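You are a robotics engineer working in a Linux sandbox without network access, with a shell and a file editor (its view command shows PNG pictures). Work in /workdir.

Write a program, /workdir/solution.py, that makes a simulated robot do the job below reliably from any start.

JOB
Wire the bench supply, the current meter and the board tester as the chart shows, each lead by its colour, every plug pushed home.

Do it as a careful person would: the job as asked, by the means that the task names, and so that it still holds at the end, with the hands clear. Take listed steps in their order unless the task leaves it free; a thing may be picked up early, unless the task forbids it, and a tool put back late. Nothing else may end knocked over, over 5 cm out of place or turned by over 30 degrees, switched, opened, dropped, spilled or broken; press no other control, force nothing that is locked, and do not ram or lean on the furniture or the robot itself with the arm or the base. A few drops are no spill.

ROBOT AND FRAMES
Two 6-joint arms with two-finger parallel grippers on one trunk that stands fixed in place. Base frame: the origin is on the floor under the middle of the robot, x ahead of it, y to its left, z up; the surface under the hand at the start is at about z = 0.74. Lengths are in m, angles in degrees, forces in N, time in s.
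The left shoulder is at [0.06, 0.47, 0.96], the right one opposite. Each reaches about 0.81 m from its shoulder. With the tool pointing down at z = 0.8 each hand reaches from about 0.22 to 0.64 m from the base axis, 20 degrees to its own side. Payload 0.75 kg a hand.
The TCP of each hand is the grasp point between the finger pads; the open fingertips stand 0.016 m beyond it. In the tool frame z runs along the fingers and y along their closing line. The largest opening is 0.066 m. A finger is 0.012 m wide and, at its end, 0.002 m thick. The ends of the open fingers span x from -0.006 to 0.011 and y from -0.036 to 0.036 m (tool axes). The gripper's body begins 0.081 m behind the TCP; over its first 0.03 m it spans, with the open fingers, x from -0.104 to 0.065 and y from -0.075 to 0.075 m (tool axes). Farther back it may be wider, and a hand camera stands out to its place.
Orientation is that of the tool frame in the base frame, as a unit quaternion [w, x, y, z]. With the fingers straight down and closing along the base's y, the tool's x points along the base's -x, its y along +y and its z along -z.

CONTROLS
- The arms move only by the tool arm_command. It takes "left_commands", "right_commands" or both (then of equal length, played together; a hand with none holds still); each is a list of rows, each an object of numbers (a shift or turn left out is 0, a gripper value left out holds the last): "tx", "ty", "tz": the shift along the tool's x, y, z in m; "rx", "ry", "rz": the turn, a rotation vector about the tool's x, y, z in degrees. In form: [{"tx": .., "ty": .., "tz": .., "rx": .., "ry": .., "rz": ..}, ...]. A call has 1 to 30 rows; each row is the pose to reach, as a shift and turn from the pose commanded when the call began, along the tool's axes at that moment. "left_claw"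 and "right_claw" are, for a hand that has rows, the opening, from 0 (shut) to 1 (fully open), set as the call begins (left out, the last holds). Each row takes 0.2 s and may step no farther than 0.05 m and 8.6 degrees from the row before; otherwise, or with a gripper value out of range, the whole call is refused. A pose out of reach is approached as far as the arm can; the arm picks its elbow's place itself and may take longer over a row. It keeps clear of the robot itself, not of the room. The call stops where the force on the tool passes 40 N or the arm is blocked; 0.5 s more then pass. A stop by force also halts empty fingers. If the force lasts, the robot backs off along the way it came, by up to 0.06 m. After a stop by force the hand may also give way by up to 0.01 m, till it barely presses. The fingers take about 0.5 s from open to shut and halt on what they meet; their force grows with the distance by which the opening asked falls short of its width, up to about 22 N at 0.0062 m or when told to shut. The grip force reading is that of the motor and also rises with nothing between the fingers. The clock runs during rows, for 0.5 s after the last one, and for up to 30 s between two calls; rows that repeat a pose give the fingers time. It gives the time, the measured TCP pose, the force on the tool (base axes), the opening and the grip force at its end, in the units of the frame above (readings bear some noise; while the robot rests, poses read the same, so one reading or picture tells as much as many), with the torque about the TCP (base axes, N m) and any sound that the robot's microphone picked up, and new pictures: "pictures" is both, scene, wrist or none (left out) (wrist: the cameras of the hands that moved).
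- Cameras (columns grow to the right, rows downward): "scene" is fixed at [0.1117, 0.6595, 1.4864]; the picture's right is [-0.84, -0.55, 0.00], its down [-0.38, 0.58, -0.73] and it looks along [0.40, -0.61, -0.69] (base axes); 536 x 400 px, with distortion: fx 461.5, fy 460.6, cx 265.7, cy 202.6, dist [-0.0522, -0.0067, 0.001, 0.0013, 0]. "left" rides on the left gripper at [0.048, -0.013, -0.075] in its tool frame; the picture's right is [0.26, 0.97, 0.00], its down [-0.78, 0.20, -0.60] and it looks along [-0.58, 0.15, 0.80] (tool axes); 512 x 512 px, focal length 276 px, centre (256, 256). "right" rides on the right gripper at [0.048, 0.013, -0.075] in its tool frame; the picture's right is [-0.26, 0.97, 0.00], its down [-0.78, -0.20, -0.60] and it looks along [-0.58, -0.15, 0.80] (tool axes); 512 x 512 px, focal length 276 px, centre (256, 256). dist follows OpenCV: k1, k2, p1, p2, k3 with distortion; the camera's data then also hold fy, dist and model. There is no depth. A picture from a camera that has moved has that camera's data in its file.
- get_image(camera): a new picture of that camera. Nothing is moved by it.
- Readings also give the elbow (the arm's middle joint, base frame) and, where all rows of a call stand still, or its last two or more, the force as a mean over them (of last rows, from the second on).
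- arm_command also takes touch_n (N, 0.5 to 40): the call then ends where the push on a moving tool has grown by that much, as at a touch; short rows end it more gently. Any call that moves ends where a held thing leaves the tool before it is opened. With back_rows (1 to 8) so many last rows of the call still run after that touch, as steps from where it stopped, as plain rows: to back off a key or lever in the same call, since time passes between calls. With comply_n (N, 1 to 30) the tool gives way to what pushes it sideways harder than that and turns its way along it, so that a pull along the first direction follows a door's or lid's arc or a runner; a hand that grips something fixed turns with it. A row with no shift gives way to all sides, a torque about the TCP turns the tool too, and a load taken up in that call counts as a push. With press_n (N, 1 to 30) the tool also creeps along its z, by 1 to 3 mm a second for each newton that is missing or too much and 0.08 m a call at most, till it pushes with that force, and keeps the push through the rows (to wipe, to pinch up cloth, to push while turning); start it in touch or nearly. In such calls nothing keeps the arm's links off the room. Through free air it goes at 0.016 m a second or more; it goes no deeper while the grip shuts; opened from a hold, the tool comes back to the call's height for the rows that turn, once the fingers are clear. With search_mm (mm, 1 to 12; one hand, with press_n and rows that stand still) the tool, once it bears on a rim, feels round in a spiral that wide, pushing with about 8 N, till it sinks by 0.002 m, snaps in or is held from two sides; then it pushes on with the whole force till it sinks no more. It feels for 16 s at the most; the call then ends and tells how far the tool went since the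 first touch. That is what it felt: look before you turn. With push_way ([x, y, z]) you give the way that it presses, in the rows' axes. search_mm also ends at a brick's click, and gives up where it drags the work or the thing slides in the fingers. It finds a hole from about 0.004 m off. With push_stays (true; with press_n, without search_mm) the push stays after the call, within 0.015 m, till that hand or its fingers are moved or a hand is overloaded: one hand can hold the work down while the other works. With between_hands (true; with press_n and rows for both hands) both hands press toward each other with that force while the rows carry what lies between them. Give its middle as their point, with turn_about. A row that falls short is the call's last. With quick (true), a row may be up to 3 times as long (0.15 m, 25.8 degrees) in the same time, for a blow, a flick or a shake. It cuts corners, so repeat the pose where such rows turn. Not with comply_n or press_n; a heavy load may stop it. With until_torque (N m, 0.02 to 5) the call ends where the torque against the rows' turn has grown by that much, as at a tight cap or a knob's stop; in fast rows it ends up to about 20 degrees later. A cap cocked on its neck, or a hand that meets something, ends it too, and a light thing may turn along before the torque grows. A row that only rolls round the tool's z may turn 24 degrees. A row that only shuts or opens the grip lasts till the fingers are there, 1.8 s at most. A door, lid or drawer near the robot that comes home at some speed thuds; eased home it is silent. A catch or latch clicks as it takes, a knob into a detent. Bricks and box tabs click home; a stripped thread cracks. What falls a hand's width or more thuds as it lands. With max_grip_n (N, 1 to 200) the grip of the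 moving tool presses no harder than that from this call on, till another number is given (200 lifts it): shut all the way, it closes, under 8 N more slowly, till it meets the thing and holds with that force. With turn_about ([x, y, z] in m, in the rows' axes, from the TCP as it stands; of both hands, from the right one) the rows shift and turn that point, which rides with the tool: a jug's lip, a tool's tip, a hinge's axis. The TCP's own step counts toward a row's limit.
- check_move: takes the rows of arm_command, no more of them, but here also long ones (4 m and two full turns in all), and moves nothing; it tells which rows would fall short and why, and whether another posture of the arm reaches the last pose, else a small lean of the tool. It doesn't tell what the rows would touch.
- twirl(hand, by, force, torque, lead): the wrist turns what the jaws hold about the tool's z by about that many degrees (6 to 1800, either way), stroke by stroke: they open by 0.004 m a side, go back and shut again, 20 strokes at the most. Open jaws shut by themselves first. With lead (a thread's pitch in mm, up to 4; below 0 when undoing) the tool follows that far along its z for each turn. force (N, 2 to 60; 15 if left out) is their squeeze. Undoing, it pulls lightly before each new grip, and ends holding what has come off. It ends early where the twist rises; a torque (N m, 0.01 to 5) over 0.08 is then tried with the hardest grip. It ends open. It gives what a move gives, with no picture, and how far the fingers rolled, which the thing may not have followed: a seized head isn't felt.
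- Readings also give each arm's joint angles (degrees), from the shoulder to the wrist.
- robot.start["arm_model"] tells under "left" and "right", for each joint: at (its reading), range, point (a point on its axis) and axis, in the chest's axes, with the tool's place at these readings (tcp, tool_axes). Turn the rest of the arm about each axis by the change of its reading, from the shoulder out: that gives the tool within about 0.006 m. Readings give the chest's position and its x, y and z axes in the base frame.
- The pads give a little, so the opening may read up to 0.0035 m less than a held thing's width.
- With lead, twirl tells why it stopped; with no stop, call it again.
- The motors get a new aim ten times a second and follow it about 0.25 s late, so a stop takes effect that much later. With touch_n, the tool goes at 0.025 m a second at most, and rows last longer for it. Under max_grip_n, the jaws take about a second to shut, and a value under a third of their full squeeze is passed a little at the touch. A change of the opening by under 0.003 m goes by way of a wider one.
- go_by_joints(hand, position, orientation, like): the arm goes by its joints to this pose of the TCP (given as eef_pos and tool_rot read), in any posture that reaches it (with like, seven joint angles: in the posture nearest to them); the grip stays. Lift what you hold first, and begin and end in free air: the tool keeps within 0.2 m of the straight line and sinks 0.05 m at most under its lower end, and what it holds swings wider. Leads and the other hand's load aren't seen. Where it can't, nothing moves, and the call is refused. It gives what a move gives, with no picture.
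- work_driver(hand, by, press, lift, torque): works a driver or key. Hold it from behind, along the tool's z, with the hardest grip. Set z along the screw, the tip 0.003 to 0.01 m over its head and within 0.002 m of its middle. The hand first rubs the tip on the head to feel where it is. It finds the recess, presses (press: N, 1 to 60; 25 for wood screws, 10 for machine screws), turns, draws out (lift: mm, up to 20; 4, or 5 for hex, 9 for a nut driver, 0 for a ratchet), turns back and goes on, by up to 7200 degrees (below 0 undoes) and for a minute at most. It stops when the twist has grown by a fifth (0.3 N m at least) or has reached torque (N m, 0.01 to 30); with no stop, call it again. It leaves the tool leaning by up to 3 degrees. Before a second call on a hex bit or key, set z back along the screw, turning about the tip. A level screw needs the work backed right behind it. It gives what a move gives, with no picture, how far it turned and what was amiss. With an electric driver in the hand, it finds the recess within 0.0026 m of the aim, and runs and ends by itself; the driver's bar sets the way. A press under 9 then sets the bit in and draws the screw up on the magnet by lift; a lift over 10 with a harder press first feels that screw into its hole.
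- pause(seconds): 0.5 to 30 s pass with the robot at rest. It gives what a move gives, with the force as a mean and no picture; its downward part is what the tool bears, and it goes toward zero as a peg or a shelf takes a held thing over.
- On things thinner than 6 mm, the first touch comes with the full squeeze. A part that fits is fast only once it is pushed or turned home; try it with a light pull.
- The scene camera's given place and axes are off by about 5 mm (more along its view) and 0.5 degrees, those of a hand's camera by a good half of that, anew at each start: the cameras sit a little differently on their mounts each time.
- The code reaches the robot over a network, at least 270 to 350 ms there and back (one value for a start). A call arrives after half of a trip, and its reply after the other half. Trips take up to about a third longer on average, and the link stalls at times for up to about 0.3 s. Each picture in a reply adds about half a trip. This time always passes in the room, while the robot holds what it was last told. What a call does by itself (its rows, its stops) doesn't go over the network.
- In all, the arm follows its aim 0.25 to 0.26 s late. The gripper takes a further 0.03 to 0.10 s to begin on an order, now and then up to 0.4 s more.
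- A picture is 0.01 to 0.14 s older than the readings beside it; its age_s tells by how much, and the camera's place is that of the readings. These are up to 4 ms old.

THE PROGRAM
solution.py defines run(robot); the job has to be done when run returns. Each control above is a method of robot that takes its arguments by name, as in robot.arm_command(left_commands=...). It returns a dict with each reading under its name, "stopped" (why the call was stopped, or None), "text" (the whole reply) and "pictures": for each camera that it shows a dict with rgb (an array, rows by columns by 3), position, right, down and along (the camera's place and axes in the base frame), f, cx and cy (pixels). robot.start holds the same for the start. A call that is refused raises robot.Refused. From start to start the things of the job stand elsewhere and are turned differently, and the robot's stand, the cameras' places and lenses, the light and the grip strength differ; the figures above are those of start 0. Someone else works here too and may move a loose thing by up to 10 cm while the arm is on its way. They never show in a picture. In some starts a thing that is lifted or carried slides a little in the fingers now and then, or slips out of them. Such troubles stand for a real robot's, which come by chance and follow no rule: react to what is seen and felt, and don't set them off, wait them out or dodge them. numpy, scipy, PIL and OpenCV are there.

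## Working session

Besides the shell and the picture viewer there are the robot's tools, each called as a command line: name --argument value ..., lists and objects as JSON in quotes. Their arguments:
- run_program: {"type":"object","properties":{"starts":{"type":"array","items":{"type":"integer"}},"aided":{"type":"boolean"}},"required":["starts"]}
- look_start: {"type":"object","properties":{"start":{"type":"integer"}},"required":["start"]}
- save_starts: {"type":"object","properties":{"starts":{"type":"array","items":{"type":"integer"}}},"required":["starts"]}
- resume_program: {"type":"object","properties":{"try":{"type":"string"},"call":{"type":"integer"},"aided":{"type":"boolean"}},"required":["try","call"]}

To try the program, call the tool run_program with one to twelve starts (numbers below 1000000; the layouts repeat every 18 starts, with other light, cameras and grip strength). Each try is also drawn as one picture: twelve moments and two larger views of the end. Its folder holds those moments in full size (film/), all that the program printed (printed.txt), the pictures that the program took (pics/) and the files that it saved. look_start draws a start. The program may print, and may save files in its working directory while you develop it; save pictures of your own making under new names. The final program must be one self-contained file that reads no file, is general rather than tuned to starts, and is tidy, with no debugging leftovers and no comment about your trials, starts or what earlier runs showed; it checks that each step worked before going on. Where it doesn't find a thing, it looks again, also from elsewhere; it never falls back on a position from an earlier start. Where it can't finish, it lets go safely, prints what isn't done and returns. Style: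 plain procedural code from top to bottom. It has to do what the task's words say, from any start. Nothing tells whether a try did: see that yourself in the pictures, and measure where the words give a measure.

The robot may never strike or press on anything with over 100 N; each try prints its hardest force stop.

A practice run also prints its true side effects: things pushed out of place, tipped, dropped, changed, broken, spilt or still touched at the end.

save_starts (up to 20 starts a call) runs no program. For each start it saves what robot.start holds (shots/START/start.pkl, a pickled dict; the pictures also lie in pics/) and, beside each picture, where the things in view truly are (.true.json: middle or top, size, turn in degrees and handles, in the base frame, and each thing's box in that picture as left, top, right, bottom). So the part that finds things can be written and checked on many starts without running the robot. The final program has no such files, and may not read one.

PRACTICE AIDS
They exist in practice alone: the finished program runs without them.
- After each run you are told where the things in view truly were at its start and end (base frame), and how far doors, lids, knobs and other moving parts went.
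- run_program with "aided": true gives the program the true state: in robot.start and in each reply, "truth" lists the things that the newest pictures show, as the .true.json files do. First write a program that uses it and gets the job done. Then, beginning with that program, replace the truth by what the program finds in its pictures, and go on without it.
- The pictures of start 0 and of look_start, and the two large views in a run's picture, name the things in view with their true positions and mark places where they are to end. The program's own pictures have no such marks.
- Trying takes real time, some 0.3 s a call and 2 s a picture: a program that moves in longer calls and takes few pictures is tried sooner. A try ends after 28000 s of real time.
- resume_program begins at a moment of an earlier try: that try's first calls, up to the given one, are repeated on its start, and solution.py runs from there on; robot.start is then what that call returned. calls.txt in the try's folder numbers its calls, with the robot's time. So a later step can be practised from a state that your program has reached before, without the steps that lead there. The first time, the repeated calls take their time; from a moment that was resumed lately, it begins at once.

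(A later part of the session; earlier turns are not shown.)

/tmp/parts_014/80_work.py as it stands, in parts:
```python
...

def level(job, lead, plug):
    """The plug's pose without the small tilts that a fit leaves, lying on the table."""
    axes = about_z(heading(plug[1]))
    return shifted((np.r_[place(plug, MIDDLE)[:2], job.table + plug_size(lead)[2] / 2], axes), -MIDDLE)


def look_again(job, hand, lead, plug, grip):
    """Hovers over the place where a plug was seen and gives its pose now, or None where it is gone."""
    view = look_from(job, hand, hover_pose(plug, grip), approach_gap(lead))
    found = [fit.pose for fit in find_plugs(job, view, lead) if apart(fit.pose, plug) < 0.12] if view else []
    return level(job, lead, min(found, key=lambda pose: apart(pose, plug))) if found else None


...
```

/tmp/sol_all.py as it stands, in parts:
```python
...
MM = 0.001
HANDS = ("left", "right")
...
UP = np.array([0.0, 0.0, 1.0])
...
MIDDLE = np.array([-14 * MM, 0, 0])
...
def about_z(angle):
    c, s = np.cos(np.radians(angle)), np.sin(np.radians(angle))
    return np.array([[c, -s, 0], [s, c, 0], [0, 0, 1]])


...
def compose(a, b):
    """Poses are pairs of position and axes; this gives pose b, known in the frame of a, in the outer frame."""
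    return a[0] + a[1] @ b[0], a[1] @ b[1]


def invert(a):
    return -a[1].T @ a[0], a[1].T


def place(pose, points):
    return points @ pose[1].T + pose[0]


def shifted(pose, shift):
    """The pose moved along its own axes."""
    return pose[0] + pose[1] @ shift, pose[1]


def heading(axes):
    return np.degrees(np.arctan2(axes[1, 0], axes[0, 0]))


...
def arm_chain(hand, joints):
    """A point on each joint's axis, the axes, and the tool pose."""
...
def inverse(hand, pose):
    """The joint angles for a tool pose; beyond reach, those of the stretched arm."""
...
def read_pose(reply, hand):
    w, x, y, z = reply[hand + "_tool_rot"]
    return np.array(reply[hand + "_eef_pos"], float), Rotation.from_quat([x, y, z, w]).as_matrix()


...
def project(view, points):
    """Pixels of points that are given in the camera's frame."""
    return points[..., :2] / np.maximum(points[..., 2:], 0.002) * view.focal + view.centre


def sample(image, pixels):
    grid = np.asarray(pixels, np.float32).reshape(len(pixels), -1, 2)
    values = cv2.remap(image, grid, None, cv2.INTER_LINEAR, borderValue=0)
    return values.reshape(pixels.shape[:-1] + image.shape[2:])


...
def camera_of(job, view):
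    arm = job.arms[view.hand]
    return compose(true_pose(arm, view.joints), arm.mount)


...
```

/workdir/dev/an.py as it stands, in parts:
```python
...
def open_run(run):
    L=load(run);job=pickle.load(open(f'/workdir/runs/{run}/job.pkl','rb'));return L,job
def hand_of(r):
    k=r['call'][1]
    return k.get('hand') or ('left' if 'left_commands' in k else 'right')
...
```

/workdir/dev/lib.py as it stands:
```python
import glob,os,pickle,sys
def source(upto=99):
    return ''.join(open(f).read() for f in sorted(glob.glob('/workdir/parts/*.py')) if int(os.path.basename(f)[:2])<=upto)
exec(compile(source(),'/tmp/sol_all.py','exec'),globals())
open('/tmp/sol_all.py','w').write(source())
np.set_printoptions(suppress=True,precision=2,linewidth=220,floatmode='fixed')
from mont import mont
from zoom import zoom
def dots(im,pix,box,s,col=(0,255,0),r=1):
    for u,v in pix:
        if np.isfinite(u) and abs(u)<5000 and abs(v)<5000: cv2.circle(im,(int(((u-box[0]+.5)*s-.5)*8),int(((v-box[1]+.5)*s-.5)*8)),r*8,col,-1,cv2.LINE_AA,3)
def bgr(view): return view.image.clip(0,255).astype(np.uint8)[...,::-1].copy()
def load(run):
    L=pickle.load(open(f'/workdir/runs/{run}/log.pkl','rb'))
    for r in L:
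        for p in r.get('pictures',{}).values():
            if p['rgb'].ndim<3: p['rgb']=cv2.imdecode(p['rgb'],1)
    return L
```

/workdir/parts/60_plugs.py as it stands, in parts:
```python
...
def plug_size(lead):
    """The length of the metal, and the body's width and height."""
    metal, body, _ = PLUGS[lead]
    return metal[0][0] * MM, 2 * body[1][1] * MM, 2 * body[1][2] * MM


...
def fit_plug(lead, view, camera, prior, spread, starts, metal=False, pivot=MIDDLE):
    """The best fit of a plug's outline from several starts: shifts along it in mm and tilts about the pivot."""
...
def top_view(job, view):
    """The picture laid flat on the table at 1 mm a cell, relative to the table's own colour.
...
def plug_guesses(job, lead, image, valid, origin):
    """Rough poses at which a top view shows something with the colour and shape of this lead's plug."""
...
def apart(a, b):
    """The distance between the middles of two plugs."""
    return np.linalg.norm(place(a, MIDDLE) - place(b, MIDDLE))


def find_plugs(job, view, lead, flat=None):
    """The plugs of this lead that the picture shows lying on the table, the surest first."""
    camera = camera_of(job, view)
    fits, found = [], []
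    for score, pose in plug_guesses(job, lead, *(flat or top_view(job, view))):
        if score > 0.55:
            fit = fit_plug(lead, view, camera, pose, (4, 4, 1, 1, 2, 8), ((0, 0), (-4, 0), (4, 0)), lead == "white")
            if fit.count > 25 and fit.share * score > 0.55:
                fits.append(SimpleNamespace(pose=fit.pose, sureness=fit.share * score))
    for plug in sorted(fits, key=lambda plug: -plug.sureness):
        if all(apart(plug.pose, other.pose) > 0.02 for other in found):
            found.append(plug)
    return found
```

View /workdir/v/a.png

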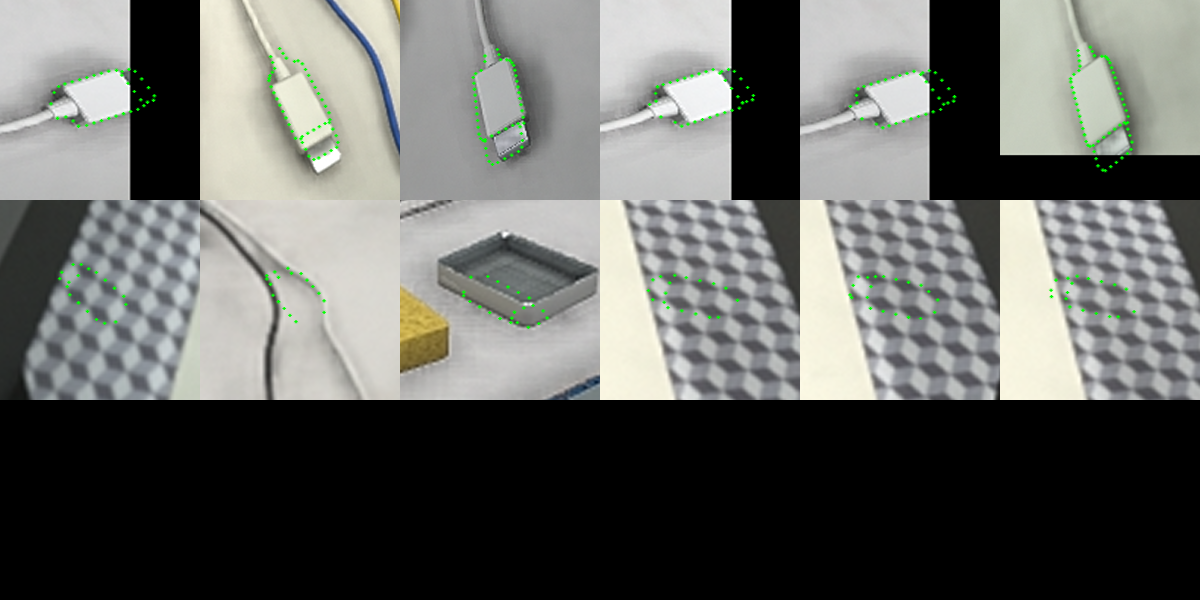

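```bash
cd /workdir && python3 - <<'E'
s=open('parts/60_plugs.py').read()
a=s.index("def find_plugs(")
s=s[:a]+'''def evenness(lead, view, camera, pose):
    """1 where the top of a plug at this pose has one even shade, falling to 0.7 where it is patterned."""
    top = np.array([(x, y, 0) for x in range(-23, -3, 2) for y in (-4, -2, 0, 2, 4)]) * MM + UP * plug_size(lead)[2] / 2
    shade = sample(view.image, project(view, place(compose(invert(camera), pose), top))).mean(axis=1)
    dark, light = np.percentile(shade, (10, 90))
    return float(np.clip(1.15 - 1.5 * (light - dark) / (light + 1), 0.7, 1))


def find_plugs(job, view, lead, flat=None, expected=None):
    """The plugs of this lead that the picture shows lying on the table, the surest first."""
    camera = camera_of(job, view)
    fits, found = [], []
    for score, pose in plug_guesses(job, lead, *(flat or top_view(job, view))) + ([(0.8, expected)] if expected else []):
        if score > 0.5:
            fit = fit_plug(lead, view, camera, pose, (4, 4, 1, 1, 2, 8), ((0, 0), (-4, 0), (4, 0)), lead == "white")
            sureness = fit.share * score * (evenness(lead, view, camera, fit.pose) if lead == "white" else 1)
            if fit.count > 25 and sureness > 0.48:
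                fits.append(SimpleNamespace(pose=level(job, lead, fit.pose), sureness=sureness))
    for plug in sorted(fits, key=lambda plug: -plug.sureness):
        if all(apart(plug.pose, other.pose) > 0.02 for other in found):
            found.append(plug)
    return found
'''
s=s.replace('''def evenness(''','''def level(job, lead, plug):
    """The plug's pose without the small tilts that a fit leaves, lying on the table."""
    middle = np.r_[place(plug, MIDDLE)[:2], job.table + plug_size(lead)[2] / 2]
    return shifted((middle, about_z(heading(plug[1]))), -MIDDLE)


def evenness(''')
open('parts/60_plugs.py','w').write(s)
s=open('parts/80_work.py').read()
a=s.index("def level(");b=s.index("def look_again(")
open('parts/80_work.py','w').write(s[:a]+s[b:])
E
python3 dev/t30.py
```

```text
221 0.20155262731319099 84 9 0
good [0.50 0.50 0.55 0.56 0.57 0.59 0.59 0.59 0.60 0.61 0.62 0.62 0.64 0.65 0.66 0.67 0.67 0.68 0.68 0.69 0.69 0.70 0.70 0.71 0.72 0.73 0.73 0.74 0.74 0.75 0.75 0.79 0.79 0.79 0.80 0.80 0.80 0.81 0.82 0.82 0.82 0.83 0.84
 0.84 0.84 0.85 0.85 0.86 0.86 0.86 0.86 0.86 0.86 0.86 0.87 0.87 0.88 0.88 0.89 0.90 0.90 0.90 0.91 0.91 0.92 0.92 0.92 0.92 0.93 0.93 0.93 0.93 0.94 0.94 0.94 0.95 0.95 0.95 0.95 0.95 0.96 0.96 0.98 0.99]
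bad [(0.62, (0, 17)), (0.62, ('14', 359)), (0.6, ('14', 395)), (0.55, ('14', 339)), (0.53, (0, 17)), (0.52, ('14', 377)), (0.5, (10, 38)), (0.5, (4, 40)), (0.49, ('14', 364))]
miss []
```

```bash
cd /workdir && cat > dev/t26.py <<'E'
from an import *
L,job=open_run('014_start0')
X={}
for i,r in enumerate(L):
    if i<3 or r['stopped'] or r['call'][0]!='arm_command':continue
    h=hand_of(r);q=inverse(h,read_pose(r,h));P,A,pose=arm_chain(h,q)
    tau=-(np.cross(A,pose[0]-P)@np.array(r[h+'_ft_force'])+A@np.array(r[h+'_wrist_torque']))
    X[i]=(h,q,tau,np.radians(r['aim'][h]-q))
for hand in HANDS:
  D=np.array([np.r_[X[i][2]-X[i-1][2],X[i][3]-X[i-1][3]] for i in X if i-1 in X and X[i][0]==X[i-1][0]==hand and np.abs(X[i][1]-X[i-1][1]).max()<15])
  for j in range(6):
    t,l=D[:,j],D[:,6+j];big=np.abs(l)>np.percentile(np.abs(l),92)
    print(hand,j+1,len(t),'%.0f %.0f r=%.2f big %.0f'%((t@l)/(l@l),(t@t)/(t@l),np.corrcoef(t,l)[0,1],np.median(t[big]/l[big])))
E
python3 dev/t26.py
```

```text
left 1 219 6 113 r=0.24 big 62
left 2 219 12 169 r=0.27 big 69
left 3 219 3 511 r=0.08 big 288
left 4 219 -0 -55 r=-0.06 big -0
left 5 219 -1 -1340 r=-0.02 big 103
left 6 219 0 11 r=0.02 big 0
right 1 181 4 83 r=0.22 big 65
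right 2 181 1 134 r=0.11 big 48
right 3 181 2 441 r=0.08 big 132
right 4 181 0 92 r=0.05 big 4
right 5 181 -0 -3151 r=-0.01 big 2
right 6 181 0 28 r=0.01 big 0
```

```bash
cd /workdir && python3 - <<'E'
s=open('dev/t26.py').read()
s=s.replace("    X[i]=(h","    if np.abs(r['aim'][h]-q)[1:].max()<3: X[i]=(h")
open('dev/t26.py','w').write(s)
E
python3 dev/t26.py
```

```text
left 1 216 66 100 r=0.81 big 65
left 2 216 78 167 r=0.68 big 75
left 3 216 240 462 r=0.72 big 293
left 4 216 5 194 r=0.16 big -0
left 5 216 89 985 r=0.30 big 143
left 6 216 2 40 r=0.20 big -1
right 1 179 64 82 r=0.88 big 68
right 2 179 68 144 r=0.69 big 50
right 3 179 170 444 r=0.61 big 192
right 4 179 20 80 r=0.50 big 4
right 5 179 -1 -59692 r=-0.01 big 7
right 6 179 2 48 r=0.22 big 1
```

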